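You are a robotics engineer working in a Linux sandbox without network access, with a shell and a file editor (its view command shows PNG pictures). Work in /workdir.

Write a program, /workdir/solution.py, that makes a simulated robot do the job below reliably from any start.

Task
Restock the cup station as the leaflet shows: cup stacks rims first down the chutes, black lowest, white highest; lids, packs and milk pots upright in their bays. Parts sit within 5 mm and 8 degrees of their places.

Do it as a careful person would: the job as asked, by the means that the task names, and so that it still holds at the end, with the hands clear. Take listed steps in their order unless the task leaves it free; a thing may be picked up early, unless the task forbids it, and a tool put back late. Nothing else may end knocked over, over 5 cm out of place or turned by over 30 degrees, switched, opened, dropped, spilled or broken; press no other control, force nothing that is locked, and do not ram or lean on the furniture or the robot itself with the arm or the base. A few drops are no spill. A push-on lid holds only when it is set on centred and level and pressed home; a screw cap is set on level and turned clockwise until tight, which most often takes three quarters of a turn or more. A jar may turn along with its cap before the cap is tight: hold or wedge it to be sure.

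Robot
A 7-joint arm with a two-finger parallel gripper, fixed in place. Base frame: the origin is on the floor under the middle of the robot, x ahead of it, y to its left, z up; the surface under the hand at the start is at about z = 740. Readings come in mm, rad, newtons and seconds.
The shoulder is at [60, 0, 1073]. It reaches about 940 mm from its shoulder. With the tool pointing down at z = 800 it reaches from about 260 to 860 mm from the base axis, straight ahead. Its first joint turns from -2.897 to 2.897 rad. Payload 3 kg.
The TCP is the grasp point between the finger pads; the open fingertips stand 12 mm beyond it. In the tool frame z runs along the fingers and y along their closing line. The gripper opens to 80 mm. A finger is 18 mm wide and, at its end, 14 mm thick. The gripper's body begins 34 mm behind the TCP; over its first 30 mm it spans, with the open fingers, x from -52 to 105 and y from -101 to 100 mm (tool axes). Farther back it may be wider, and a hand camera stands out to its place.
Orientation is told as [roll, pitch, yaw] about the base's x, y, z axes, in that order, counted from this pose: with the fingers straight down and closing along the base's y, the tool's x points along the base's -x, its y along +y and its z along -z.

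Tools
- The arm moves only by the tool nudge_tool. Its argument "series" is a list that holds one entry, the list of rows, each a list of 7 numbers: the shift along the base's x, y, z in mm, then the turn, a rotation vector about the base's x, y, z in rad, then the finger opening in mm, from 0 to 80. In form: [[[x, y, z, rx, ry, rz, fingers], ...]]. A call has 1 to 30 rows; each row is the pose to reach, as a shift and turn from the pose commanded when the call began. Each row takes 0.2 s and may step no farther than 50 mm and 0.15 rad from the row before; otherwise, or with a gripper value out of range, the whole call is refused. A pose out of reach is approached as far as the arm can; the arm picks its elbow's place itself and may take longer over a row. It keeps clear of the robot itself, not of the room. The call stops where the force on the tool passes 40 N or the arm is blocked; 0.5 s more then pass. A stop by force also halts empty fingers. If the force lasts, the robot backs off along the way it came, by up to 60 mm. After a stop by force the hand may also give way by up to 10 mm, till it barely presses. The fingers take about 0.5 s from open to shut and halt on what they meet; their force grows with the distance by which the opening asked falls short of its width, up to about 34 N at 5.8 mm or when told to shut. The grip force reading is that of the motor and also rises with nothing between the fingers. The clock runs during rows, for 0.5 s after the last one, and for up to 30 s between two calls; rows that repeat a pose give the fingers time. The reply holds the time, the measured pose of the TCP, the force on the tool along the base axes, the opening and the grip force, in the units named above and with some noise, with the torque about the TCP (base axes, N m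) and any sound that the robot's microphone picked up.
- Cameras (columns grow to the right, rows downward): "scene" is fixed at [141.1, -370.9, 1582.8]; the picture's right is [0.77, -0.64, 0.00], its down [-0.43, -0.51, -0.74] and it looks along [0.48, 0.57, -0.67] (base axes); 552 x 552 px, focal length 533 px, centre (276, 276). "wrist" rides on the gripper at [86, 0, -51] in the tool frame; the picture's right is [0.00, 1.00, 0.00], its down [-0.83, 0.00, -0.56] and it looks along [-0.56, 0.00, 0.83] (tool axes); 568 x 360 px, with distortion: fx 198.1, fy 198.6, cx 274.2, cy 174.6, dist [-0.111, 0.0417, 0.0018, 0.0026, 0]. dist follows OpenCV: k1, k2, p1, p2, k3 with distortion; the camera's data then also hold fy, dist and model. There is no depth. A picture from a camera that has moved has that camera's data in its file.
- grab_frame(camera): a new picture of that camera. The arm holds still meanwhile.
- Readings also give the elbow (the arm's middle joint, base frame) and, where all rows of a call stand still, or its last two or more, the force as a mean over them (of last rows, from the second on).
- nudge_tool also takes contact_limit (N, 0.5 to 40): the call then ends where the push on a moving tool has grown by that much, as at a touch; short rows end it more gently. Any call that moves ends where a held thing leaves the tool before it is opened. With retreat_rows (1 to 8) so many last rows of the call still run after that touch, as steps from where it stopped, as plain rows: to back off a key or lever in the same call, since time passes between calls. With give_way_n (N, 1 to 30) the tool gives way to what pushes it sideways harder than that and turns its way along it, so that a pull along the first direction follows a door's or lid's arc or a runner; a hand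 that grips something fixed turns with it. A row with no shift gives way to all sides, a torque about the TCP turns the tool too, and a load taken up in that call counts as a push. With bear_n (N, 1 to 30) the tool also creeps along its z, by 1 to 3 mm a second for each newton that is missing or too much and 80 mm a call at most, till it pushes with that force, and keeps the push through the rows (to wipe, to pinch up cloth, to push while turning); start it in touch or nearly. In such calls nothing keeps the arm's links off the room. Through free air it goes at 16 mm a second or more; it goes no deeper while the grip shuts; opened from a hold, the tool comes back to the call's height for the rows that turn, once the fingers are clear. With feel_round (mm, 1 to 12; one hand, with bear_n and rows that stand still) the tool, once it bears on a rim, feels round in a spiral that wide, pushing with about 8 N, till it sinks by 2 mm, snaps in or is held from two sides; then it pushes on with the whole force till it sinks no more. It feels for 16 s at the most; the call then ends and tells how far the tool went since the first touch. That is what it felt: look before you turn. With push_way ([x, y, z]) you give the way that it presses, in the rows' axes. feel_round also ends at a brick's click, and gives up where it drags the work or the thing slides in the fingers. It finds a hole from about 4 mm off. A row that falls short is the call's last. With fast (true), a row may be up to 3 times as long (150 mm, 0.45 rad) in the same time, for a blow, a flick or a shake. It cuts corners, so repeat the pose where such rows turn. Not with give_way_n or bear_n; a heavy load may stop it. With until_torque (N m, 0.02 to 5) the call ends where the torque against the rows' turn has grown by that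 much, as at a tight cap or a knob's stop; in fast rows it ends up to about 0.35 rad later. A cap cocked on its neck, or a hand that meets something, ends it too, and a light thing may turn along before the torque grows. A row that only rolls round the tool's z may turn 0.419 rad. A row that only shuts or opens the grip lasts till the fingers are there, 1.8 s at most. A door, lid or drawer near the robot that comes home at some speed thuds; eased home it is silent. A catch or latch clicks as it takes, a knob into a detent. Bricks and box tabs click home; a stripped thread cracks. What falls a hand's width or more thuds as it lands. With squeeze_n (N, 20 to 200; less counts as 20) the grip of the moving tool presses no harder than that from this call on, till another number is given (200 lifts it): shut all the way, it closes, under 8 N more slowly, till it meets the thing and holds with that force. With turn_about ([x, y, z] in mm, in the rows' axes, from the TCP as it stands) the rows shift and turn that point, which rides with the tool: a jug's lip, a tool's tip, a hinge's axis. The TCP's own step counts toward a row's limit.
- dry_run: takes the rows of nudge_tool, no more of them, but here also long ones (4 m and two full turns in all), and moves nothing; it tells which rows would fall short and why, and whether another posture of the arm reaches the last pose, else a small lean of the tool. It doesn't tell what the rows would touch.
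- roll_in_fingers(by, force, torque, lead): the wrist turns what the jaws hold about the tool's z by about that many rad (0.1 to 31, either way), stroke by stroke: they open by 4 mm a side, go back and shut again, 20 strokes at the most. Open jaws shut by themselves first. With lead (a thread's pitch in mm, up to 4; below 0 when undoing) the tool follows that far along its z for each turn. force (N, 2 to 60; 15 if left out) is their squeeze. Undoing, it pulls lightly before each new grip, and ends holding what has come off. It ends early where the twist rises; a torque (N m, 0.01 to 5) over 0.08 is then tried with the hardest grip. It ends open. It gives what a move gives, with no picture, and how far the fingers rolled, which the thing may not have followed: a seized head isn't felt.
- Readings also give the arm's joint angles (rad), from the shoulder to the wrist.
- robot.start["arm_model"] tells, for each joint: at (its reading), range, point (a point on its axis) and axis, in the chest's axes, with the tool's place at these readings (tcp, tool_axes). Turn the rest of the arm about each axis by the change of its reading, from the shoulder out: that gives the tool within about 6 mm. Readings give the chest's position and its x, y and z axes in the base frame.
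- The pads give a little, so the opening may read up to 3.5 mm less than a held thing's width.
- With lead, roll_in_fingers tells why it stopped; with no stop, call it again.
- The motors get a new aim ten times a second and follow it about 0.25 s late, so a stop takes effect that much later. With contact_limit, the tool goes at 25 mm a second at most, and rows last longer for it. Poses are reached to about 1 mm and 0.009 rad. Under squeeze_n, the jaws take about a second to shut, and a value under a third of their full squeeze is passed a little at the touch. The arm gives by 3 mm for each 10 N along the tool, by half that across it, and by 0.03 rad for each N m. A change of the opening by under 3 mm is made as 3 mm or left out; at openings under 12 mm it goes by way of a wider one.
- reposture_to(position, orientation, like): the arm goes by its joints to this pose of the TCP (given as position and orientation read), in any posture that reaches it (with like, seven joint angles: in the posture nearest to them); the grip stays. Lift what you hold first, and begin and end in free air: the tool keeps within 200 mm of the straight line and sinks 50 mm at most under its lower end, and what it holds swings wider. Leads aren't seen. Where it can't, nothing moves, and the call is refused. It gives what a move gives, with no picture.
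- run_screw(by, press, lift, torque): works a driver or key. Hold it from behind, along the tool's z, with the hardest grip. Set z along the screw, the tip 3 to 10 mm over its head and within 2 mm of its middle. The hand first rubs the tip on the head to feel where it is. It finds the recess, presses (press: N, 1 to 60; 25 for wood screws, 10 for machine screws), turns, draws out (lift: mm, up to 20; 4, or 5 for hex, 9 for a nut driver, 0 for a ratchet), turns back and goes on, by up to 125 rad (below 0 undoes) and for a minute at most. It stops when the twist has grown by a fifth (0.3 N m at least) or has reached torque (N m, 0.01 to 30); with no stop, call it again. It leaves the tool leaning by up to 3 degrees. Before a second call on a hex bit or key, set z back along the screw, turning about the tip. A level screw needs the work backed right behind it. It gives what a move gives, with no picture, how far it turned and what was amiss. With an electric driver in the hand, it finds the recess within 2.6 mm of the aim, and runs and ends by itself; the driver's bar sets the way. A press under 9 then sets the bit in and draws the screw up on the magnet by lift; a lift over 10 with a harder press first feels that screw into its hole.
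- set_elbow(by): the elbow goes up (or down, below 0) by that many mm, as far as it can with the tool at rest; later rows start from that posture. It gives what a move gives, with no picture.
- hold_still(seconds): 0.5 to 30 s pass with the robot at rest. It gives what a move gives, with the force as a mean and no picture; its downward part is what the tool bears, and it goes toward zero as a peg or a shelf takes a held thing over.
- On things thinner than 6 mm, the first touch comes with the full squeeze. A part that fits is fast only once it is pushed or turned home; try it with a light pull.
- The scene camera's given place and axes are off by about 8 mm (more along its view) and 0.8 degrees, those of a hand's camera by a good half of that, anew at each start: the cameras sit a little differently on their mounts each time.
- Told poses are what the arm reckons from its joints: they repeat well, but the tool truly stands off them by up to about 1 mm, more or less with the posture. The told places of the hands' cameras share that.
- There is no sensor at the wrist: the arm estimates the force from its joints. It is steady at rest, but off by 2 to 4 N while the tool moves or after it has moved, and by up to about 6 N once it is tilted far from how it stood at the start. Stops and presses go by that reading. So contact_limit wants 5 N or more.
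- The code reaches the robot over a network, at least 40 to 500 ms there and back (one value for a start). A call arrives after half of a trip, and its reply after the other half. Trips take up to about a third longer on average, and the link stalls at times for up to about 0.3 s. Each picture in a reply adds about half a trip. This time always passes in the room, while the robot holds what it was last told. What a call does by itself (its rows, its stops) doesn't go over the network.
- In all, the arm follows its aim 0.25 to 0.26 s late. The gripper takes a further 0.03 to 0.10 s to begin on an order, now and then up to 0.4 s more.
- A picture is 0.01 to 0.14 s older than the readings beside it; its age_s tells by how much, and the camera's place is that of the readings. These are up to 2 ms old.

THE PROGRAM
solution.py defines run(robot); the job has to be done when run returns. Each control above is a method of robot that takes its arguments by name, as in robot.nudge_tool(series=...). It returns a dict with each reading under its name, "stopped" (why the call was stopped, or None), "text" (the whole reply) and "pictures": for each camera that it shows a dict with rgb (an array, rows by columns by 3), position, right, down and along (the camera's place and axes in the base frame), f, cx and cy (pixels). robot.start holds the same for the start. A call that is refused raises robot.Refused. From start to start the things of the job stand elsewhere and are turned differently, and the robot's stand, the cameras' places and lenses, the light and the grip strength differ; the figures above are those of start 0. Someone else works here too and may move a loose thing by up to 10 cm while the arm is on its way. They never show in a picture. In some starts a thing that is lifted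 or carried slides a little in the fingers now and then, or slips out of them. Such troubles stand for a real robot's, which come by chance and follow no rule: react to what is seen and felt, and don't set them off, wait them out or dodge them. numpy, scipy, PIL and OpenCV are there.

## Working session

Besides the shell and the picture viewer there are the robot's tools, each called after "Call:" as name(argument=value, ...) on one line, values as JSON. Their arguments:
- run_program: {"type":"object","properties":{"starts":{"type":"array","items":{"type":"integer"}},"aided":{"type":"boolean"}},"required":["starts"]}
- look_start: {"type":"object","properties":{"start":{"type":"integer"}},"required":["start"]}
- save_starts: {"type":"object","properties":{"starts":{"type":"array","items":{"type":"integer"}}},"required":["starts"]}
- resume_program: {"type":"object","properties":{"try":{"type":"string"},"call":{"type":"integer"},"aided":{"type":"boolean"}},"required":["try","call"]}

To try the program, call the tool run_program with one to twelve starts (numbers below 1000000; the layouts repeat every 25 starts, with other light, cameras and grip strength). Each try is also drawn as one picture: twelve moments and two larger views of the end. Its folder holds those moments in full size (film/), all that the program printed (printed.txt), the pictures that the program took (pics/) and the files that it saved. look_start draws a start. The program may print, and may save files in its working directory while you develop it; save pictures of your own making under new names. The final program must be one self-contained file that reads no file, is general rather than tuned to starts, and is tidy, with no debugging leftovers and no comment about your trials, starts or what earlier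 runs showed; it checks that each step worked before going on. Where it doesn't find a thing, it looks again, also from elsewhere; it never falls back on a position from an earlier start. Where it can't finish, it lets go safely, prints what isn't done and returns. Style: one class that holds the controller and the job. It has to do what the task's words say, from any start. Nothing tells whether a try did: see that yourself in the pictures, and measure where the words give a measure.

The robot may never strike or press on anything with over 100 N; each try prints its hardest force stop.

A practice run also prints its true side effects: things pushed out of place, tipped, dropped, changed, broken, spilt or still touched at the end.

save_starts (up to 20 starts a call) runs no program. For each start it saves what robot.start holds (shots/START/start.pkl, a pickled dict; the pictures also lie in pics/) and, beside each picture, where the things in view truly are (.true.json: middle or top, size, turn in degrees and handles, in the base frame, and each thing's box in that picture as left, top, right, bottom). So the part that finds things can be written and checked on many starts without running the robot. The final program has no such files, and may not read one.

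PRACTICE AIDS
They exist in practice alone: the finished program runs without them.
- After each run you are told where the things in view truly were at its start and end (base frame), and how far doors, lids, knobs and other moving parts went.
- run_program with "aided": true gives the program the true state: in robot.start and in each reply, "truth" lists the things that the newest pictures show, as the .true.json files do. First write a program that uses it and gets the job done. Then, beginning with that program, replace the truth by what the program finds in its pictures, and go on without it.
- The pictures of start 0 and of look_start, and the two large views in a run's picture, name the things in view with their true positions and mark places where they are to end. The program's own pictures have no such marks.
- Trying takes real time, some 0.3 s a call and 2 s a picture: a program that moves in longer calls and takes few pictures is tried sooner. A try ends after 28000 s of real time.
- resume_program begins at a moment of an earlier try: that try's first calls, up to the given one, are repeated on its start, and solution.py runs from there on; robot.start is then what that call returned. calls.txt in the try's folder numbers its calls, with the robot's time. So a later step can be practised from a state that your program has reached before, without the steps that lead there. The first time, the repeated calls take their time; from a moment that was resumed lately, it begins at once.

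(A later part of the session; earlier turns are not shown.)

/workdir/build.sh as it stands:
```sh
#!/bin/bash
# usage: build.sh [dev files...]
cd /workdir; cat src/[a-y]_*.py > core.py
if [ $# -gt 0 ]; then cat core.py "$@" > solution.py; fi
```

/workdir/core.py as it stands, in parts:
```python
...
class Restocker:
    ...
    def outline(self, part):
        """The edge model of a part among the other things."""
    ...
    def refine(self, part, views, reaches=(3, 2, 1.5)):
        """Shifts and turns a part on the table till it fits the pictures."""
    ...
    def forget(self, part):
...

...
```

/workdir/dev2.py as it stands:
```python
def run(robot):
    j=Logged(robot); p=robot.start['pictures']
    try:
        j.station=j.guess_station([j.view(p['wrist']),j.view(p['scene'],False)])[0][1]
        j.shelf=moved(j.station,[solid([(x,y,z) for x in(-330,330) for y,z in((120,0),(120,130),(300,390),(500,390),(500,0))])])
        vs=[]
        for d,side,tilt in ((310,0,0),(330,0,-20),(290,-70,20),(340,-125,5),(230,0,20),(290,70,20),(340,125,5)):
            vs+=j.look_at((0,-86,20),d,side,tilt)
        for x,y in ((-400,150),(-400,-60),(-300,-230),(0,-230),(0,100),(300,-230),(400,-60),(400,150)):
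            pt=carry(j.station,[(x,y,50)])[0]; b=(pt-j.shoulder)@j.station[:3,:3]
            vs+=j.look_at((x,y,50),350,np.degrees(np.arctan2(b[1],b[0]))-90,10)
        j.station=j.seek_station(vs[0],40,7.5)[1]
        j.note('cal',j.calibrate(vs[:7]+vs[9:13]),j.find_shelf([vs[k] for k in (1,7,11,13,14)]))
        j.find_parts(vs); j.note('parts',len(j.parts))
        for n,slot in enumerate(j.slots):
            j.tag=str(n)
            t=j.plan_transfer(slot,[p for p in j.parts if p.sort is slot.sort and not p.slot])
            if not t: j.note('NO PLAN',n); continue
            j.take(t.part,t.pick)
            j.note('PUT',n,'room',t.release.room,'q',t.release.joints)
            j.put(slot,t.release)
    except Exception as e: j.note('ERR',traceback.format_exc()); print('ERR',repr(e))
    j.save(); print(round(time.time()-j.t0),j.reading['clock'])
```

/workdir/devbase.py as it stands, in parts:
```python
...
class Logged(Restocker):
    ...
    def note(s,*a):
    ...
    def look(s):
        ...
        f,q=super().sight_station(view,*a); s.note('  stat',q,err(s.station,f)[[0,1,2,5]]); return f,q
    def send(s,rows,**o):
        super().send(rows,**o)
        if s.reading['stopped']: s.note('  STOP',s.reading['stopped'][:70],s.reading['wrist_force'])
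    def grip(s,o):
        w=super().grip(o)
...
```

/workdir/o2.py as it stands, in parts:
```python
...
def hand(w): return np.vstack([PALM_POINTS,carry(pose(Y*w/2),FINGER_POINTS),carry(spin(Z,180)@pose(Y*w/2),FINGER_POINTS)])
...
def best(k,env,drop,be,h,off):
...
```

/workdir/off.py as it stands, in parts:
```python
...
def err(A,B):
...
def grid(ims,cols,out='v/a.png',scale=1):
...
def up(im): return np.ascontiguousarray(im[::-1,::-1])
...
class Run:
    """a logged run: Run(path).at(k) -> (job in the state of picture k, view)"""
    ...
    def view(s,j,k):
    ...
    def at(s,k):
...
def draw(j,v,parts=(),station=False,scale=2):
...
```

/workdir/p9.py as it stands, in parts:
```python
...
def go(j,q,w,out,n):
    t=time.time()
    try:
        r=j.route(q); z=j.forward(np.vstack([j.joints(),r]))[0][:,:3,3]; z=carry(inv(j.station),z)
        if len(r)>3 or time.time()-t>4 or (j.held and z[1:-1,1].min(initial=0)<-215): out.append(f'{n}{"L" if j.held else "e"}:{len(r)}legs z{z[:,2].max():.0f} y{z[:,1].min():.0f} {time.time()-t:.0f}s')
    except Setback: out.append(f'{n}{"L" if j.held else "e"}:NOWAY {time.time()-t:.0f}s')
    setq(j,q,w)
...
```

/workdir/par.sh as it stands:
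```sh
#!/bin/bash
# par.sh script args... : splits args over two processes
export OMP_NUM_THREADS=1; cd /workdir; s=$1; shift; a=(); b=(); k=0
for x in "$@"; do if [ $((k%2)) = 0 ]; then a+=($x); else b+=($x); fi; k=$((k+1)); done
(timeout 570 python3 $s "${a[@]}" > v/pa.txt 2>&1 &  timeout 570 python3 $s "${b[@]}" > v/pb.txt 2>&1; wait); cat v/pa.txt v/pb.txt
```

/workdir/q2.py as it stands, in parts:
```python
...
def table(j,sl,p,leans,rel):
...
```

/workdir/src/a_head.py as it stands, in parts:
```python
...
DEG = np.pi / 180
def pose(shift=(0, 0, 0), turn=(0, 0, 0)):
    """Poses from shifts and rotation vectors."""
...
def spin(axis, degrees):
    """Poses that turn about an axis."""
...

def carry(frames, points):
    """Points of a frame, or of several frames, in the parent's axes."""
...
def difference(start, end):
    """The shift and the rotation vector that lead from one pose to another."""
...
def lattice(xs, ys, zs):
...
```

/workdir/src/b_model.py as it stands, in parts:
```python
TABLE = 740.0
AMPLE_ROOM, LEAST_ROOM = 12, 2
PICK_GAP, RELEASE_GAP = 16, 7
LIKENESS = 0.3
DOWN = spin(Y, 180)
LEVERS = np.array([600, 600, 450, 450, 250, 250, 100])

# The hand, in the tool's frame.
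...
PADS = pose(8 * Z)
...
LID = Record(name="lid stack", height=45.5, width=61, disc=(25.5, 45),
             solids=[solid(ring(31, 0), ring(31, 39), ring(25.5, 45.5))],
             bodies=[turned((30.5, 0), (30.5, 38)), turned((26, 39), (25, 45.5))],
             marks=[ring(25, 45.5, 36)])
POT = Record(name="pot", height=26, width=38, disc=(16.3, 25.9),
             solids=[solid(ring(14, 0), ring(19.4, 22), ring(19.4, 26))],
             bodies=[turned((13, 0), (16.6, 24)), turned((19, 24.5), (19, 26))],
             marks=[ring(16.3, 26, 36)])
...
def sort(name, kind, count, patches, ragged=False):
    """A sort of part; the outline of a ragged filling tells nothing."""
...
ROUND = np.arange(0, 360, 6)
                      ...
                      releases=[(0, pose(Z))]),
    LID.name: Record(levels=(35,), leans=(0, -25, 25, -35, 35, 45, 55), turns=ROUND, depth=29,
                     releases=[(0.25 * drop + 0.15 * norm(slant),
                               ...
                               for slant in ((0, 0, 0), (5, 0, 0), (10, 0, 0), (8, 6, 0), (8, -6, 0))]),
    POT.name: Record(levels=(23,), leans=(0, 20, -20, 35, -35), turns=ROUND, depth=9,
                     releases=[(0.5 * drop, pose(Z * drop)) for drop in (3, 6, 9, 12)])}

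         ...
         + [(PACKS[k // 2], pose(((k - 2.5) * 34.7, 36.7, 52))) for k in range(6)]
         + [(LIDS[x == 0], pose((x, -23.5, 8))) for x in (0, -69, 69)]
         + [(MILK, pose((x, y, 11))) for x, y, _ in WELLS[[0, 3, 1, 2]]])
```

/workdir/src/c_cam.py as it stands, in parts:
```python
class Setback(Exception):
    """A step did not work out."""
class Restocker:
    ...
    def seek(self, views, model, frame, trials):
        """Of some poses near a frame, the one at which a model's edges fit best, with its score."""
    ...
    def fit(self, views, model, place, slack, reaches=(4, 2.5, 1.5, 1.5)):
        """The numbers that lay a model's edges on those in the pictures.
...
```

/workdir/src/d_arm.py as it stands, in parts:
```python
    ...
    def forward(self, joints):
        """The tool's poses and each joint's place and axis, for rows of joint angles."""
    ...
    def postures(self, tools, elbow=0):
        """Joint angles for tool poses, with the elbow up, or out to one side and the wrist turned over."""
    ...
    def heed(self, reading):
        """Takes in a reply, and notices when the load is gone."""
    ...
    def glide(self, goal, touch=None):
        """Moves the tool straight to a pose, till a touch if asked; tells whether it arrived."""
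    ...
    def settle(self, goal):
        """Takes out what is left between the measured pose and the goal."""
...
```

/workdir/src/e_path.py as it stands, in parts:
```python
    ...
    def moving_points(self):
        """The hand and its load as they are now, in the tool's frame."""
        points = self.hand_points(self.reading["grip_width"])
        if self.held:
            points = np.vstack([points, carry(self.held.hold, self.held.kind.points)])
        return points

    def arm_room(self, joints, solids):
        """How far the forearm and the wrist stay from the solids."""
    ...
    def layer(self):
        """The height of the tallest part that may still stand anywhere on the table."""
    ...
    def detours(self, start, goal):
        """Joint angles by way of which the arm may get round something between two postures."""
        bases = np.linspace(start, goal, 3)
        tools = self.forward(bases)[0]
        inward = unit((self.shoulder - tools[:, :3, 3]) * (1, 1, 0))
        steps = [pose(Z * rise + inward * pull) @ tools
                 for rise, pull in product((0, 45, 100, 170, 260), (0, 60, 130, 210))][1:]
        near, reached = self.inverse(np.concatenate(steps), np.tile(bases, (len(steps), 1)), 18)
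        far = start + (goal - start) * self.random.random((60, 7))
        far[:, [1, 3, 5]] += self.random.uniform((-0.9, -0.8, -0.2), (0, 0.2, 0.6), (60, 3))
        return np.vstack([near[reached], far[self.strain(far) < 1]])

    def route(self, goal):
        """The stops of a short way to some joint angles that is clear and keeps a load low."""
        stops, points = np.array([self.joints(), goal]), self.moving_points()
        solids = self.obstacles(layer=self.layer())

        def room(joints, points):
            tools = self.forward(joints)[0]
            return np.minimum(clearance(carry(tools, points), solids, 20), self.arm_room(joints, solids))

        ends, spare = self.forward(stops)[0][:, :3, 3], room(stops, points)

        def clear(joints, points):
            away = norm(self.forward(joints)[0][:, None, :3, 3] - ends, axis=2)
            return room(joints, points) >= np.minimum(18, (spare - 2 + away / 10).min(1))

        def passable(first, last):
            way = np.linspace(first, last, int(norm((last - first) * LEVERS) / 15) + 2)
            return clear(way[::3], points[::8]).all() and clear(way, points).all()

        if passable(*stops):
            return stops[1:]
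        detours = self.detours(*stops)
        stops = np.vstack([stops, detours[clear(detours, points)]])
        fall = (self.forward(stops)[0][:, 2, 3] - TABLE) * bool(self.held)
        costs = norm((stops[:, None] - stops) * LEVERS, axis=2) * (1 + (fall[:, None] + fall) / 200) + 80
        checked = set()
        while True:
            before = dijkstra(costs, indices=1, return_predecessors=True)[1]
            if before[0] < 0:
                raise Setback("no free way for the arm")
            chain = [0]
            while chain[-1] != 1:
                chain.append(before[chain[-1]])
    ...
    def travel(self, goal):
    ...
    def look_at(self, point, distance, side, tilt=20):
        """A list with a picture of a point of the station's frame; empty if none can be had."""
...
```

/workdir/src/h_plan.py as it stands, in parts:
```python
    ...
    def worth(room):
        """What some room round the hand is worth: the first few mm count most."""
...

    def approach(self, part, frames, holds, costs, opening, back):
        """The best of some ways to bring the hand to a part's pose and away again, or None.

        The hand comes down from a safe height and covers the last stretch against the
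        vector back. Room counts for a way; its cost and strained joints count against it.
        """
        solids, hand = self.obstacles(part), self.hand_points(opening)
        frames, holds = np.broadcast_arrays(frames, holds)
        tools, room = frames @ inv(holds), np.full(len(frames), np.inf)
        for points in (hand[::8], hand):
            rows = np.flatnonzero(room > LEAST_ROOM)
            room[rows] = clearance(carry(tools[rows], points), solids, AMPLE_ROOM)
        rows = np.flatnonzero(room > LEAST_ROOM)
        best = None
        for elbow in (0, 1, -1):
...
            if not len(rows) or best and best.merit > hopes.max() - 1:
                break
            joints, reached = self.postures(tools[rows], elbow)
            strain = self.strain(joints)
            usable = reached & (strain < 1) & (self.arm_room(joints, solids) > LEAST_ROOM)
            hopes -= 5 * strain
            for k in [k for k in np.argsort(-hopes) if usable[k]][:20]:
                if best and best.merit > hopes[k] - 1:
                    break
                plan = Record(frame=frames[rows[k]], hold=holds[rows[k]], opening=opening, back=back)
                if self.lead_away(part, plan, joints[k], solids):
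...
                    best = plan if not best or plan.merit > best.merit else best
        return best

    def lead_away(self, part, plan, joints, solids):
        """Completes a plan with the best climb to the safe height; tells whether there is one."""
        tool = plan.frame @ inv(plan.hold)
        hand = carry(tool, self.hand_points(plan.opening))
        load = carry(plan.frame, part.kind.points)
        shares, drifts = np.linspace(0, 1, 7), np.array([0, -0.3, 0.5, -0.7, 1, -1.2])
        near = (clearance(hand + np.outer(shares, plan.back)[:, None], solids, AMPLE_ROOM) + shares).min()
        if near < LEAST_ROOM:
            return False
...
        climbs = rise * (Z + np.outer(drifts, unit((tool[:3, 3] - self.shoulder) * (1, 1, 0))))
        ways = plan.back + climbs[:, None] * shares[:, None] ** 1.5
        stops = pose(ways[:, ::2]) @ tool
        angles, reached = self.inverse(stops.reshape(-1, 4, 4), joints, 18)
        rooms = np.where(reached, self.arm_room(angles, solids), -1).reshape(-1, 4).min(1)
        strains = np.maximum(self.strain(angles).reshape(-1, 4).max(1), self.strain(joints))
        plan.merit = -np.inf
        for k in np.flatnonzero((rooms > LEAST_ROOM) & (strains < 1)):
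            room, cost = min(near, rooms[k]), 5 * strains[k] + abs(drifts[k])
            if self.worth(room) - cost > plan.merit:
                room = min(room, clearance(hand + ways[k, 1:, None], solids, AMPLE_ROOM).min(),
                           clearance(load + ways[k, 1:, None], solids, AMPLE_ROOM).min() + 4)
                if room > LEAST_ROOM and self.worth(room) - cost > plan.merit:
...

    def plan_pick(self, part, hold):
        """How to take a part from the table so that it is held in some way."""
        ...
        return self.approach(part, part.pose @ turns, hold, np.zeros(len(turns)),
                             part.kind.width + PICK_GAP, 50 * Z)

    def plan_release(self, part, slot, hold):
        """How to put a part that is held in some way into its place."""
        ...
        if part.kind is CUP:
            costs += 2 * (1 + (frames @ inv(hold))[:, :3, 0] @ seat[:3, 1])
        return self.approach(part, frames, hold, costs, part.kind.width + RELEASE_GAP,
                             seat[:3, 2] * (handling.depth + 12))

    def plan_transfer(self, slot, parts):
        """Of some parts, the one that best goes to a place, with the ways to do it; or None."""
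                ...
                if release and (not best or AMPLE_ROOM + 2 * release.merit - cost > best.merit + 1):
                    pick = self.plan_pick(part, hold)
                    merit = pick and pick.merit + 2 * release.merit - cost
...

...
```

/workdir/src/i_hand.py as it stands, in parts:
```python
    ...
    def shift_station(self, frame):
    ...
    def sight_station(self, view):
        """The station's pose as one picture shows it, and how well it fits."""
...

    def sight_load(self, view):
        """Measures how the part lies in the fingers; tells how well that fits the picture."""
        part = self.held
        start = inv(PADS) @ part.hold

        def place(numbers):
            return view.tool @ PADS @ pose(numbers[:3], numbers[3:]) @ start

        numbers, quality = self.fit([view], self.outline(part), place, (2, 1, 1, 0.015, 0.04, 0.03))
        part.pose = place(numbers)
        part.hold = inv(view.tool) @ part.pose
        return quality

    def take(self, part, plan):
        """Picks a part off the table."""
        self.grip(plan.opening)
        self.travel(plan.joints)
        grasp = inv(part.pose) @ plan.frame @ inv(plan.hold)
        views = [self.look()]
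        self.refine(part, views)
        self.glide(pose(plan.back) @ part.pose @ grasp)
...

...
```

```bash
cd /workdir; python3 - <<'E'
s=open('src/b_model.py').read()
a=s.index('    LID.name: Record('); b=s.index('    POT.name: Record(')
s=s[:a]+'''    LID.name: Record(levels=(35,), leans=(0, -20, 20, -30, 30, 45), turns=ROUND, depth=29,
                     releases=[(0.2 * drop, pose(Z * drop)) for drop in (8, 15, 20, 24, 28)]
                     + [(5 + 0.15 * norm(slant), pose(28.5 * Z, DEG * np.array(slant)) @ pose(-4.5 * Z))
                        for slant in ((8, 8, 0), (8, -8, 0), (11, 11, 0), (11, -11, 0))]),
'''+s[b:]
s=s.replace("for x in (0, -69, 69)]","for x in (-69, 69, 0)]")
s=s.replace("leans=(0, 20, -20, 35, -35), turns=ROUND, depth=9","leans=(0, 15, -15, 25, -25, 35, -35), turns=ROUND, depth=9")
s=s.replace("releases=[(0.5 * drop, pose(Z * drop)) for drop in (3, 6, 9, 12)])}","releases=[(0.4 * drop, pose(Z * drop)) for drop in (3, 6, 9, 12)])}")
open('src/b_model.py','w').write(s)
s=open('src/h_plan.py').read()
s=s.replace("def approach(self, part, frames, holds, costs, opening, back):","def approach(self, part, frames, holds, costs, opening, back, like=None):")
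s=s.replace("Room counts for a way; its cost and strained joints count against it.","Room counts for a way; its cost, strained joints and a posture unlike\n        the one given count against it.")
s=s.replace("""            hopes = (self.worth(room) - costs)[rows] - 8 * abs(elbow)
            if not len(rows) or best and best.merit > hopes.max() - 1:
                break
            joints, reached = self.postures(tools[rows], elbow)
            strain = self.strain(joints)
            usable = reached & (strain < 1) & (self.arm_room(joints, solids) > LEAST_ROOM)
            hopes -= 5 * strain
""","""            prices = costs[rows] + 8 * abs(elbow)
            if not len(rows) or best and best.merit > (self.worth(room[rows]) - prices).max() - 1:
                break
            joints, reached = self.postures(tools[rows], elbow)
            strain = self.strain(joints)
            usable = reached & (strain < 1) & (self.arm_room(joints, solids) > LEAST_ROOM)
            prices += np.abs(joints - (joints if like is None else like)) @ (0, 0, 1.5, 0, 1.5, 0, 0.5)
            hopes = self.worth(room[rows]) - prices - 5 * strain
""")
s=s.replace("plan.merit -= costs[rows[k]] + 8 * abs(elbow)","plan.merit -= prices[k]")
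s=s.replace("def plan_pick(self, part, hold):","def plan_pick(self, part, hold, like=None):").replace("part.kind.width + PICK_GAP, 50 * Z)\n\n    def plan_release","part.kind.width + PICK_GAP, 50 * Z, like)\n\n    def plan_release")
s=s.replace("pick = self.plan_pick(part, hold)","pick = self.plan_pick(part, hold, release.joints)")
s=s.replace("""        return self.approach(part, frames, hold, costs, part.kind.width + RELEASE_GAP,
                             seat[:3, 2] * (handling.depth + 12))""","""        return self.approach(part, frames, hold, costs, part.kind.width + RELEASE_GAP,
                             seat[:3, 2] * (handling.depth + 12), np.zeros(7))""")
open('src/h_plan.py','w').write(s)
s=open('src/e_path.py').read()
s=s.replace("""        def clear(joints, points):
            away = norm(self.forward(joints)[0][:, None, :3, 3] - ends, axis=2)
            return room(joints, points) >= np.minimum(18, (spare - 2 + away / 10).min(1))
""","""        front = min(-200, carry(inv(self.station), ends)[:, 1].min() - 10) if self.held else -np.inf

        def clear(joints, points):
            places = self.forward(joints)[0][:, :3, 3]
            needed = np.minimum(18, (spare - 2 + norm(places[:, None] - ends, axis=2) / 10).min(1))
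            return (room(joints, points) >= needed) & (carry(inv(self.station), places)[:, 1] > front)
""").replace("        ends, spare = self.forward(stops)[0][:, :3, 3], room(stops, points)\n\n","        ends, spare = self.forward(stops)[0][:, :3, 3], room(stops, points)\n")
open('src/e_path.py','w').write(s)
E
./build.sh; sed -i 's/if len(r)>3 or time.time()-t>4 or (j.held and z\[1:-1,1\].min(initial=0)<-215)/if len(r)>3 or time.time()-t>4 or (j.held and z[:,2].max()>(340 if n<12 else 160))/' p9.py; ./par.sh p9.py $(seq 1 24)
```

```text
1 18s 3L:3legs z385 y-176 0s 5L:2legs z356 y-71 0s 6L:2legs z360 y13 0s 7L:2legs z374 y6 0s 8L:2legs z378 y-68 0s FAIL9 11L:3legs z371 y-109 0s 12=12/7d24 12L:3legs z308 y-160 0s 13=12E/9Ed24 13e:NOWAY 1s 13L:4legs z298 y-226 0s 14=12/7d28 14L:4legs z283 y-145 1s 16=12/10Fd12 18=12FE/6d12 18L:4legs z329 y-223 0s
3 15s 3=12/12F 7L:2legs z344 y-71 0s 8L:2legs z373 y-11 0s 9L:2legs z374 y9 0s 10L:2legs z391 y5 0s FAIL11 12=12/7d24 12L:3legs z373 y-184 0s 13=12F/9Fd24 13L:3legs z209 y-189 0s 14=12/8d28 14L:4legs z210 y-159 0s 16=12/10Fd12
5 19s 2L:2legs z350 y-75 0s FAIL6 FAIL7 10L:3legs z385 y25 0s 12=12/7d24 12L:3legs z333 y-82 1s 13=12/9d24 13L:3legs z298 y-174 1s 14=12E/7d28 14L:4legs z326 y-58 0s 16=12/10Fd12
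7 16s 2L:2legs z344 y-90 0s 3=5/12 FAIL7 8L:2legs z373 y5 0s 9L:2legs z372 y28 0s 10L:2legs z379 y-12 0s 11=3/10E 11L:2legs z464 y37 0s 12=12/7d24 12L:3legs z347 y-166 0s 13=12/9d24 13L:3legs z226 y-182 0s 14=12/7d28 14L:5legs z335 y-90 1s
9 19s FAIL3 4=4/12 FAIL9 10L:2legs z384 y37 0s 11L:4legs z314 y-23 0s 12=12F/8FEd24 12L:3legs z327 y-130 0s 13=12/9Fd24 13L:5legs z302 y-152 0s 14=12/8Ed28 14e:4legs z370 y-93 0s 14L:3legs z278 y-115 1s 15L:4legs z192 y-167 0s 16=12F/10Fd12 18=12FE/6d12
11 13s 0L:2legs z343 y-167 0s 3L:2legs z373 y-167 0s 5L:2legs z392 y-75 0s 6L:2legs z368 y37 0s FAIL7 8L:2legs z472 y-87 0s 10L:2legs z444 y-38 0s 11L:3legs z394 y-113 0s 12=12/8Fd24 13=12/7d24 13L:4legs z208 y-150 1s 14=12E/7d28 14L:3legs z211 y-184 0s 15L:3legs z193 y-164 0s 17L:4legs z141 y-189 0s
13 12s 4L:2legs z365 y-121 0s 5L:2legs z395 y-75 0s 8L:2legs z354 y-90 0s 9L:2legs z355 y33 0s 11L:2legs z373 y19 0s 12=12/8Ed24 12L:4legs z210 y-177 0s 13=12/7d24 14=12/7d28 14L:3legs z267 y-161 0s
15 14s 2L:2legs z342 y-80 0s 3L:2legs z392 y-167 0s 4L:2legs z378 y-121 0s 6L:2legs z373 y37 0s 10L:2legs z415 y-29 0s 12=12/7d24 12L:4legs z329 y-161 0s 13=12/9Fd24 13L:4legs z230 y-172 1s 14=12/8d28 14L:5legs z209 y-186 1s 16=12F/10Fd12
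17 13s 3L:2legs z351 y-167 0s 5L:2legs z352 y-75 0s 9L:3legs z371 y6 0s FAIL10 FAIL11 12=12/7Ed24 13=12/7d24 13L:3legs z274 y-157 1s 14=12/7d28 14L:3legs z250 y-190 0s 16=12E/7d12
19 13s 2L:2legs z345 y-75 0s 4L:2legs z371 y-121 0s 5L:2legs z392 y-110 0s 6L:2legs z395 y37 0s 7L:2legs z388 y-16 0s 8L:2legs z357 y-121 0s FAIL9 10L:3legs z381 y37 0s FAIL11 12=12E/7d24 12L:4legs z242 y-201 0s 13=12/7Ed24 13L:3legs z274 y-145 1s 14=12/7d28
21 19s 3L:2legs z392 y-174 0s 7L:2legs z349 y6 0s 8L:2legs z364 y-57 0s 9=2/11 11L:3legs z442 y37 1s 12=12/7d24 12L:3legs z334 y-163 0s 13=12/9d24 13L:3legs z293 y-183 1s 14=12/7d28 14e:4legs z364 y-90 1s 14L:4legs z328 y-90 1s 18=12E/6d12 18L:2legs z359 y-212 0s
23 22s 0L:2legs z340 y-169 0s 2L:2legs z348 y-75 0s 8L:2legs z379 y-34 0s 9L:2legs z356 y37 0s 10L:2legs z460 y-29 0s 11L:4legs z303 y-138 1s 12=12/3d28 12L:3legs z322 y-153 0s 13=12/9Fd24 13L:5legs z340 y-232 1s 14=12/8d28 14e:4legs z292 y-122 1s 14L:4legs z279 y-122 0s 16=12/10Fd12 18=12FE/6d12 18L:3legs z301 y-218 0s
2 28s 0L:2legs z343 y-169 0s 11L:2legs z470 y37 1s 12=12/8FEd24 12L:3legs z337 y-101 0s 13=12FE/9Fd24 13L:6legs z308 y-199 1s 14=12/8Ed28 14L:3legs z299 y-177 0s 15L:4legs z261 y-110 1s 16=12F/10Fd12 18=12FE/6d12
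4 11s 8L:2legs z374 y13 0s FAIL9 10L:2legs z414 y37 0s FAIL11 12=12E/7d24 12L:3legs z229 y-141 0s 13=12F/9d24 13L:4legs z221 y-179 0s 14=12E/8d28 16=12/10Fd12 17L:3legs z190 y-194 0s 18e:4legs z352 y-86 1s 18L:4legs z190 y-172 0s
6 15s 2L:2legs z354 y-75 0s 5L:2legs z400 y-75 0s 6L:2legs z375 y-70 0s FAIL8 FAIL9 10=5/10 FAIL11 12=12/8Fd24 12L:3legs z210 y-193 0s 13=12/7d24 13e:4legs z382 y-93 1s 13L:4legs z210 y-141 1s 14=12/7d28 14L:2legs z223 y-174 0s 16L:3legs z184 y-187 0s
8 14s 5L:2legs z442 y-75 0s FAIL6 FAIL7 8L:2legs z368 y-77 0s FAIL9 10L:2legs z473 y11 0s 12=12/8Fd24 12L:4legs z170 y-193 0s 13=12/7d24 14=12/8d28 15L:3legs z205 y-176 0s 16L:3legs z193 y-176 0s 17L:4legs z141 y-171 0s 18L:4legs z265 y-197 1s
10 15s 2L:2legs z359 y-75 0s 4=5FE/12 4L:4legs z356 y-125 0s FAIL7 10L:2legs z380 y37 0s FAIL11 12=12/7d24 12L:3legs z361 y-85 1s 13=12F/9Fd24 13L:3legs z327 y-187 0s 14=12/8d28 14L:3legs z281 y-217 1s 16=12F/10Fd12 17L:3legs z193 y-179 0s 18e:NOWAY 1s 18L:NOWAY 0s
12 15s 3L:2legs z374 y-169 0s 4L:2legs z390 y-121 0s 5L:2legs z400 y-75 0s 7L:2legs z366 y-137 0s FAIL9 10L:2legs z543 y-3 1s 11L:2legs z377 y37 0s 12=12/8Fd24 12L:3legs z194 y-192 0s 13=12/7d24 13L:3legs z207 y-190 0s 14=12/7d28 14L:4legs z210 y-160 1s 16L:3legs z172 y-182 0s
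14 20s 2L:2legs z350 y-75 0s FAIL4 7L:2legs z441 y-24 0s 8L:2legs z358 y5 0s 9L:2legs z415 y32 0s 10L:2legs z418 y6 0s FAIL11 12=12/7d24 12L:3legs z304 y-152 0s 13=12/9d24 13L:4legs z298 y-182 0s 14=12/8Ed28 14e:4legs z360 y-90 1s 14L:4legs z286 y-112 1s 16=12/10Fd12 18=12FE/6d12 18L:3legs z433 y-202 0s
16 14s 4L:3legs z363 y-152 0s 5L:2legs z399 y-75 0s 7L:2legs z417 y-59 0s 8L:2legs z343 y-132 0s FAIL9 10L:2legs z451 y37 0s 12=12/7d24 12L:3legs z363 y-160 1s 13=12/7d24 13L:3legs z178 y-236 0s 14=12/7d28 14L:3legs z209 y-182 0s 15L:4legs z137 y-199 0s 16L:4legs z170 y-224 0s
18 21s 2L:2legs z355 y-75 0s 3=12/12E 5L:2legs z343 y-157 0s 7L:2legs z354 y-163 0s 9=3/10 11L:3legs z373 y37 0s 12=12/8FEd24 12L:3legs z298 y-56 1s 13=12/9Fd24 13L:6legs z315 y-118 1s 14=12/8Ed28 14e:4legs z446 y-92 0s 14L:3legs z363 y-113 1s 15L:4legs z276 y-88 1s 16=12F/10Fd12 18=12FE/6d12
20 19s 2L:2legs z346 y-88 0s FAIL3 8L:2legs z373 y37 0s 9L:3legs z405 y-151 0s 11L:2legs z464 y-14 1s 12=12/7d24 12L:4legs z381 y-83 1s 13=12/9Fd24 13L:3legs z228 y-157 1s 14=12/8d28 16=12/10Fd12 18=4E/6d12
22 18s 3=10/12E 11L:4legs z303 y-90 1s 12=12/7d24 12L:4legs z278 y-131 0s 13=12/9Fd24 13L:4legs z298 y-198 1s 14=12/8d28 16=12F/10Fd12 17L:4legs z281 y-89 0s 18=12E/5d12
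24 19s 3L:3legs z347 y-167 0s 5L:2legs z389 y-75 0s FAIL9 FAIL11 12=12/8Fd24 12L:2legs z224 y-198 0s 13=12/7d24 13L:3legs z238 y-173 1s 14=12/8d28 14e:4legs z626 y-89 1s 14L:3legs z336 y-92 1s 15L:NOWAY 0s 16L:4legs z356 y-88 1s
```

```bash
cd /workdir; python3 - <<'E'
s=open('src/e_path.py').read()
s=s.replace("""        front = min(-200, carry(inv(self.station), ends)[:, 1].min() - 10) if self.held else -np.inf
""","").replace("""            places = self.forward(joints)[0][:, :3, 3]
            needed = np.minimum(18, (spare - 2 + norm(places[:, None] - ends, axis=2) / 10).min(1))
            return (room(joints, points) >= needed) & (carry(inv(self.station), places)[:, 1] > front)
""","""            away = norm(self.forward(joints)[0][:, None, :3, 3] - ends, axis=2)
            return room(joints, points) >= np.minimum(18, (spare - 2 + away / 10).min(1))
""")
s=s.replace("""        fall = (self.forward(stops)[0][:, 2, 3] - TABLE) * bool(self.held)
""","""        _, depth, height = carry(inv(self.station), self.forward(stops)[0][:, :3, 3]).T
        fall = (height + 6 * np.maximum(-200 - depth, 0)) * bool(self.held)
""")
s=s.replace("""        return np.vstack([near[reached], far[self.strain(far) < 1]])
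""","""        lane = pose(lattice((-250, -170, -80, 80, 170, 250), (-165, -195), (45 + self.layer(), 150)))
        lane = self.station @ lane[:, None] @ spin(Z, range(0, 360, 45)) @ DOWN
        front, usable = self.postures(lane.reshape(-1, 4, 4))
        joints = np.vstack([near[reached], far, front[usable & bool(self.held)]])
        return joints[self.strain(joints) < 1]
""")
open('src/e_path.py','w').write(s)
s=open('src/i_hand.py').read()
a=s.index('    def sight_load('); b=s.index('    def take(')
s=s[:a]+'''    def sight_load(self, view):
        """Measures how the part lies in the fingers, slid or not; tells how well that fits."""
        part, model, pads = self.held, self.outline(self.held), view.tool @ PADS

        def fitted(start):
            def place(numbers):
                return pads @ pose(numbers[:3], numbers[3:]) @ inv(pads) @ start

            numbers, quality = self.fit([view], model, place, (2, 1, 1.5, 0.015, 0.04, 0.02))
            return quality, place(numbers)

        kept = view.tool @ part.hold
        slides = pose(lattice(range(-10, 11, 2), [0], range(-10, 37, 2)))[:, None] @ spin(Y, range(-18, 19, 3))
        slid = self.seek([view], model, kept, pads @ slides.reshape(-1, 4, 4) @ inv(pads) @ kept)[1]
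        still, shifted = fitted(kept), fitted(slid)
        quality, part.pose = shifted if shifted[0] > still[0] + 0.1 else still
        part.hold = inv(view.tool) @ part.pose
        return quality

'''+s[b:]
open('src/i_hand.py','w').write(s)
E
./build.sh
cat > q4.py <<'E'
from off import *
R=Run('011_start1'); ims=[]
for k in (18,21,41,61,78,81,88,89,90,91,92,101,111):
    j,v=R.at(k); h=j.held.hold; t=time.time(); q=j.sight_load(v); print(k,round(q,2),err(PADS,j.held.hold@inv(h)@PADS),round(time.time()-t,2))
    if k in (41,61,88,91,101,111): ims.append(up(draw(j,v,[j.held]))[100:520,360:780])
grid(ims,3)
E
python3 q4.py;  ./par.sh p9.py $(seq 1 8)
```

```text
18 0.79 [-0.02  1.08  0.66  0.23 -0.96  0.54] 0.47
21 0.92 [-0.16  0.29 -0.6  -0.15  0.05  0.01] 0.43
41 0.64 [-0.11 -0.19  0.32  0.12  0.08  0.  ] 0.51
61 0.9 [-0.05 -0.1   0.63 -0.06  0.7  -0.07] 0.36
78 0.64 [-0.36  0.04  1.38  0.25 -1.26  0.38] 0.33
81 0.79 [-0.14 -0.31 -0.01 -0.03 -0.15  0.1 ] 0.37
88 0.73 [-0.3   0.3  24.37 -0.67  0.1  -0.16] 0.38
89 0.77 [ 0.05  0.68 23.91 -0.04  1.24 -0.16] 0.42
90 0.71 [ 0.88  0.3  24.62  0.06  1.31 -0.18] 0.42
91 0.57 [-1.79  0.1  29.43  0.06 -4.96  1.5 ] 0.42
92 0.77 [-1.81  0.31 21.93 -1.1   6.14 -0.35] 0.5
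101 0.79 [-0.39  0.09  0.68 -0.29  0.09  0.06] 0.3
111 0.64 [-0.55  0.01  0.61  0.3   0.32  0.01] 0.27
1 20s 3L:3legs z385 y-176 0s 5L:2legs z356 y-71 0s 6L:2legs z360 y13 0s 7L:2legs z374 y6 0s 8L:2legs z378 y-68 0s FAIL9 11L:3legs z371 y-109 0s 12=12/7d24 12L:3legs z247 y-195 1s 13=12E/9Ed24 13e:NOWAY 1s 13L:4legs z298 y-226 0s 14=12/7d28 14L:4legs z283 y-165 1s 16=12/10Fd12 18=12FE/6d12 18L:4legs z329 y-223 1s
3 17s 3=12/12F 7L:2legs z344 y-71 0s 8L:2legs z373 y-11 0s 9L:2legs z374 y9 0s 10L:2legs z391 y5 0s FAIL11 12=12/7d24 12L:3legs z262 y-184 1s 13=12F/9Fd24 13L:3legs z209 y-189 0s 14=12/8d28 14L:4legs z210 y-165 1s 16=12/10Fd12
5 22s 2L:2legs z350 y-75 0s FAIL6 FAIL7 10L:3legs z385 y25 0s 12=12/7d24 12L:3legs z333 y-82 2s 13=12/9d24 14=12E/7d28 14L:5legs z249 y-165 1s 16=12/10Fd12
7 18s 2L:2legs z344 y-90 0s 3=5/12 FAIL7 8L:2legs z373 y5 0s 9L:2legs z372 y28 0s 10L:2legs z379 y-12 0s 11=3/10E 11L:2legs z464 y37 0s 12=12/7d24 12L:3legs z304 y-165 1s 13=12/9d24 13L:3legs z226 y-182 0s 14=12/7d28 14L:4legs z214 y-165 2s
2 31s 0L:2legs z343 y-169 0s 11L:2legs z470 y37 1s 12=12/8FEd24 12L:3legs z337 y-101 1s 13=12FE/9Fd24 13L:6legs z308 y-199 1s 14=12/8Ed28 14L:3legs z299 y-195 1s 16=12F/10Fd12 18=12FE/6d12
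4 12s 8L:2legs z374 y13 0s FAIL9 10L:2legs z414 y37 0s FAIL11 12=12E/7d24 12L:3legs z205 y-195 1s 13=12F/9d24 13L:4legs z221 y-179 0s 14=12E/8d28 16=12/10Fd12 18e:4legs z352 y-86 1s
6 17s 2L:2legs z354 y-75 0s 5L:2legs z400 y-75 0s 6L:2legs z375 y-70 0s FAIL8 FAIL9 10=5/10 FAIL11 12=12/8Fd24 13=12/7d24 13e:4legs z382 y-93 1s 14=12/7d28
8 19s 5L:2legs z442 y-75 0s FAIL6 FAIL7 8L:2legs z368 y-77 0s FAIL9 10L:2legs z473 y11 0s 12=12/8Fd24 12L:4legs z170 y-193 1s 13=12/7d24 14=12/8d28 15L:4legs z96 y-211 1s 17L:4legs z141 y-171 0s 18L:4legs z150 y-197 1s
```

View /workdir/v/a.png

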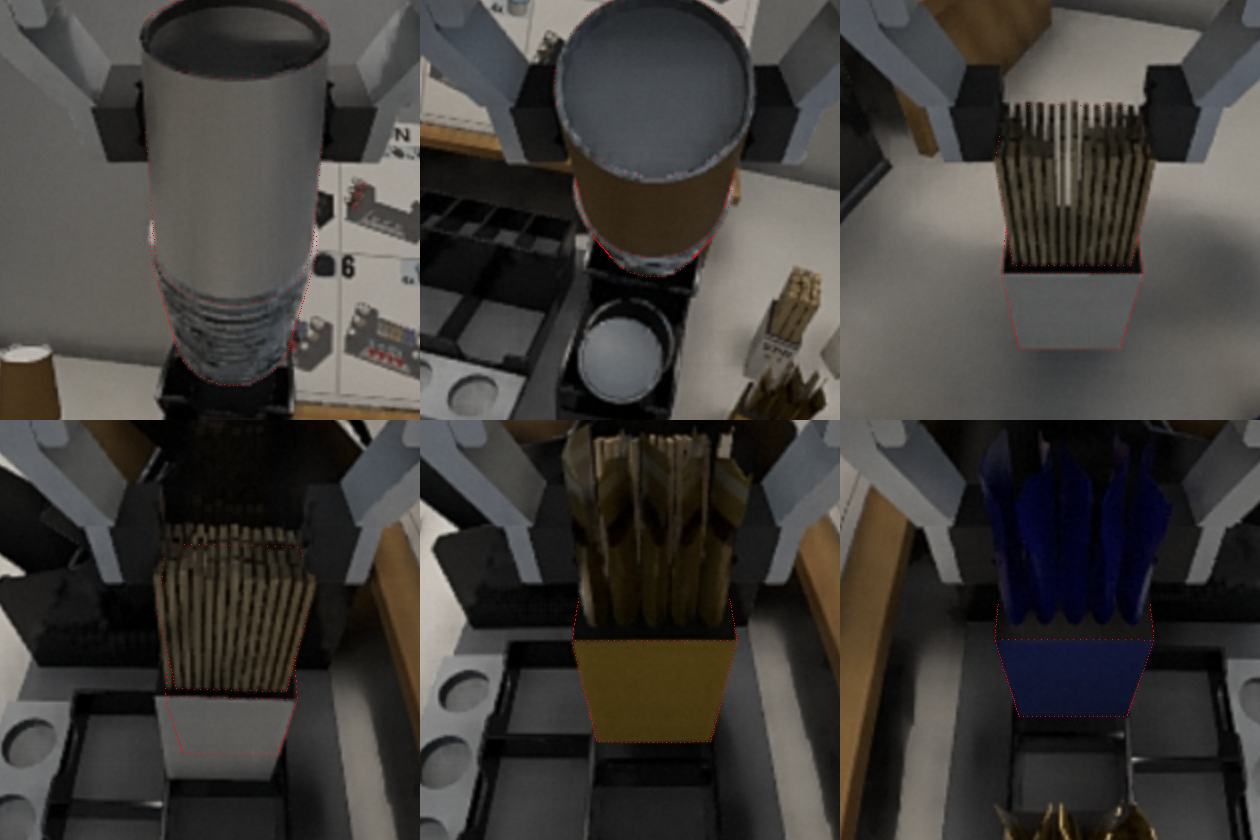

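```bash
cd /workdir; python3 - <<'E'
s=open('src/i_hand.py').read()
a=s.index('        kept = view.tool @ part.hold')
s=s[:a]+'''        kept = view.tool @ part.hold
        quality, part.pose = fitted(kept)
        least, slides = quality + 0.1, pose(lattice(range(-10, 11, 2), [0], range(-10, 37, 2)))
        for turns in np.arange(-21, 22, 3).reshape(5, 3) if quality < 0.85 else []:
            trials = pads @ (slides[:, None] @ spin(Y, turns)).reshape(-1, 4, 4) @ inv(pads) @ kept
            score, frame = fitted(self.seek([view], model, kept, trials)[1])
            if score > max(least, quality):
                quality, part.pose = score, frame
        part.hold = inv(view.tool) @ part.pose
        return quality

    def press(self, goal):
        """Moves the tool to a pose unless it meets something; returns how far short it stays."""
        self.glide(goal, touch=7)
        return norm(difference(self.tool(), goal)[0])

    def take(self, part, plan):
        """Picks a part off the table."""
        self.grip(plan.opening)
        self.travel(plan.joints)
        grasp = inv(part.pose) @ plan.frame @ inv(plan.hold)
        views = [self.look()]
        self.refine(part, views)
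        self.glide(pose(plan.back) @ part.pose @ grasp)
        views.append(self.look())
        self.refine(part, views)
        self.settle(pose(plan.back) @ part.pose @ grasp)
        if self.press(part.pose @ grasp) > 3:
            raise Setback(f"the fingers met something on the way to the {part.sort.name}")
        if abs(self.grip(0) - part.kind.width) > 6:
            raise Setback(f"the {part.sort.name} is not in the fingers")
        part.hold, self.held = plan.hold, part
        self.glide(pose(plan.back) @ self.tool())
        self.glide(plan.high)
        self.sight_load(self.look())

    def aim(self, goal):
        """The tool's pose that gives the held part a pose in the station's frame, by a new picture."""
        view = self.look()
        self.sight_load(view)
        return self.sight_station(view)[0] @ goal @ inv(self.held.hold)

    def put(self, slot, plan):
        """Brings the held part to its place and lets go."""
        part = self.held
        goal, back = inv(self.station) @ plan.frame, pose(plan.back)
        self.travel(plan.joints)
        self.press(back @ self.aim(goal))
        for offset in PROBES:
            tool = self.aim(slot.seat @ pose(offset) @ inv(slot.seat) @ goal)
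            self.settle(back @ tool)
            short = self.press(tool)
            self.note("short", short)
            if short < 6:
                break
            self.glide(back @ tool)
        else:
            raise Setback(f"the {part.sort.name} does not go in")
        self.look()
        self.held, part.slot, slot.part = None, slot, part
        self.shift_station(self.station)
        self.grip(plan.opening)
        self.glide(back @ tool)
        self.glide(plan.high)
        self.look()
'''
open('src/i_hand.py','w').write(s)
s=open('src/b_model.py').read()
s=s.replace("LIKENESS = 0.3\n","LIKENESS = 0.3\nSAG = 0.22\nPROBES = ((0, 0, 0), (0, 0, 0), (1.5, 0, 0), (-1.5, 0, 0), (0, 1.5, 0), (0, -1.5, 0))\n")
open('src/b_model.py','w').write(s)
s=open('src/h_plan.py').read()
s=s.replace("""        rise = max(15, TABLE + self.layer() + 22 - plan.back[2] - min(hand[:, 2].min(), load[:, 2].min()))
""","""        lowest = min(hand[:, 2].min(), load[:, 2].min() - SAG * part.kind.height)
        rise = max(15, TABLE + self.layer() + 18 - lowest - plan.back[2])
""")
open('src/h_plan.py','w').write(s)
s=open('src/e_path.py').read()
s=s.replace('''        """The hand and its load as they are now, in the tool's frame."""''','''        """The hand and its load, with room for the load to slide, in the tool's frame."""''')
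s=s.replace("""            points = np.vstack([points, carry(self.held.hold, self.held.kind.points)])
""","""            kind = self.held.kind
            load = np.vstack([kind.points, kind.points[kind.points[:, 2] < 1] - SAG * kind.height * Z])
            points = np.vstack([points, carry(self.held.hold, load)])
""")
open('src/e_path.py','w').write(s)
s=open('dev2.py').read()
a=s.index("        for n,slot in enumerate"); b=s.index("    except Exception")
s=s[:a]+'''        for n,slot in enumerate(j.slots):
            j.tag=str(n); t=j.plan_transfer(slot,[p for p in j.parts if p.sort is slot.sort and not p.slot])
            if not t: j.note('NO PLAN',n); continue
            try:
                j.take(t.part,t.pick); rel=t.release
                if norm(err(t.part.hold,t.pick.hold)[:3])>6:
                    rel=j.plan_release(t.part,slot,t.part.hold) or rel; print(n,'slid',end='; ')
                j.note('PUT',n,'room',rel.room,'q',rel.joints)
                j.put(slot,rel)
            except Setback as e:
                j.note('SETBACK',e); pt=carry(inv(j.station),[j.tool()[:3,3]])[0]; print(n,e,pt.round(),end='; ')
                if j.held: raise
                j.tag='drop'; j.look(); j.grip(80); j.glide(pose(100*Z)@j.tool()); j.forget(t.part)
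                for side in (0,70,-70): j.look_at((*pt[:2],30),330,side,10)
'''+s[b:]
open('dev2.py','w').write(s)
s=open('devbase.py').read()
s=s.replace("""    def send(s,rows,**o):
        super().send(rows,**o)
        if s.reading['stopped']: s.note('  STOP',s.reading['stopped'][:70],s.reading['wrist_force'])
""","""    def heed(s,r):
        if r['stopped']: s.note('  STOP',r['stopped'][:70],r['wrist_force'])
        super().heed(r)
""")
open('devbase.py','w').write(s)
E
./build.sh devbase.py dev2.py; python3 q4.py | tail -7
```

```text
88 0.73 [-0.3   0.3  24.37 -0.67  0.1  -0.16] 0.69
89 0.77 [ 0.05  0.68 23.91 -0.04  1.24 -0.16] 0.6
90 0.71 [ 0.88  0.3  24.62  0.06  1.31 -0.18] 0.62
91 0.57 [-1.79  0.1  29.43  0.06 -4.96  1.5 ] 0.64
92 0.77 [-1.81  0.31 21.93 -1.1   6.14 -0.35] 0.64
101 0.79 [-0.39  0.09  0.68 -0.29  0.09  0.06] 0.43
111 0.64 [-0.55  0.01  0.61  0.3   0.32  0.01] 0.4
```

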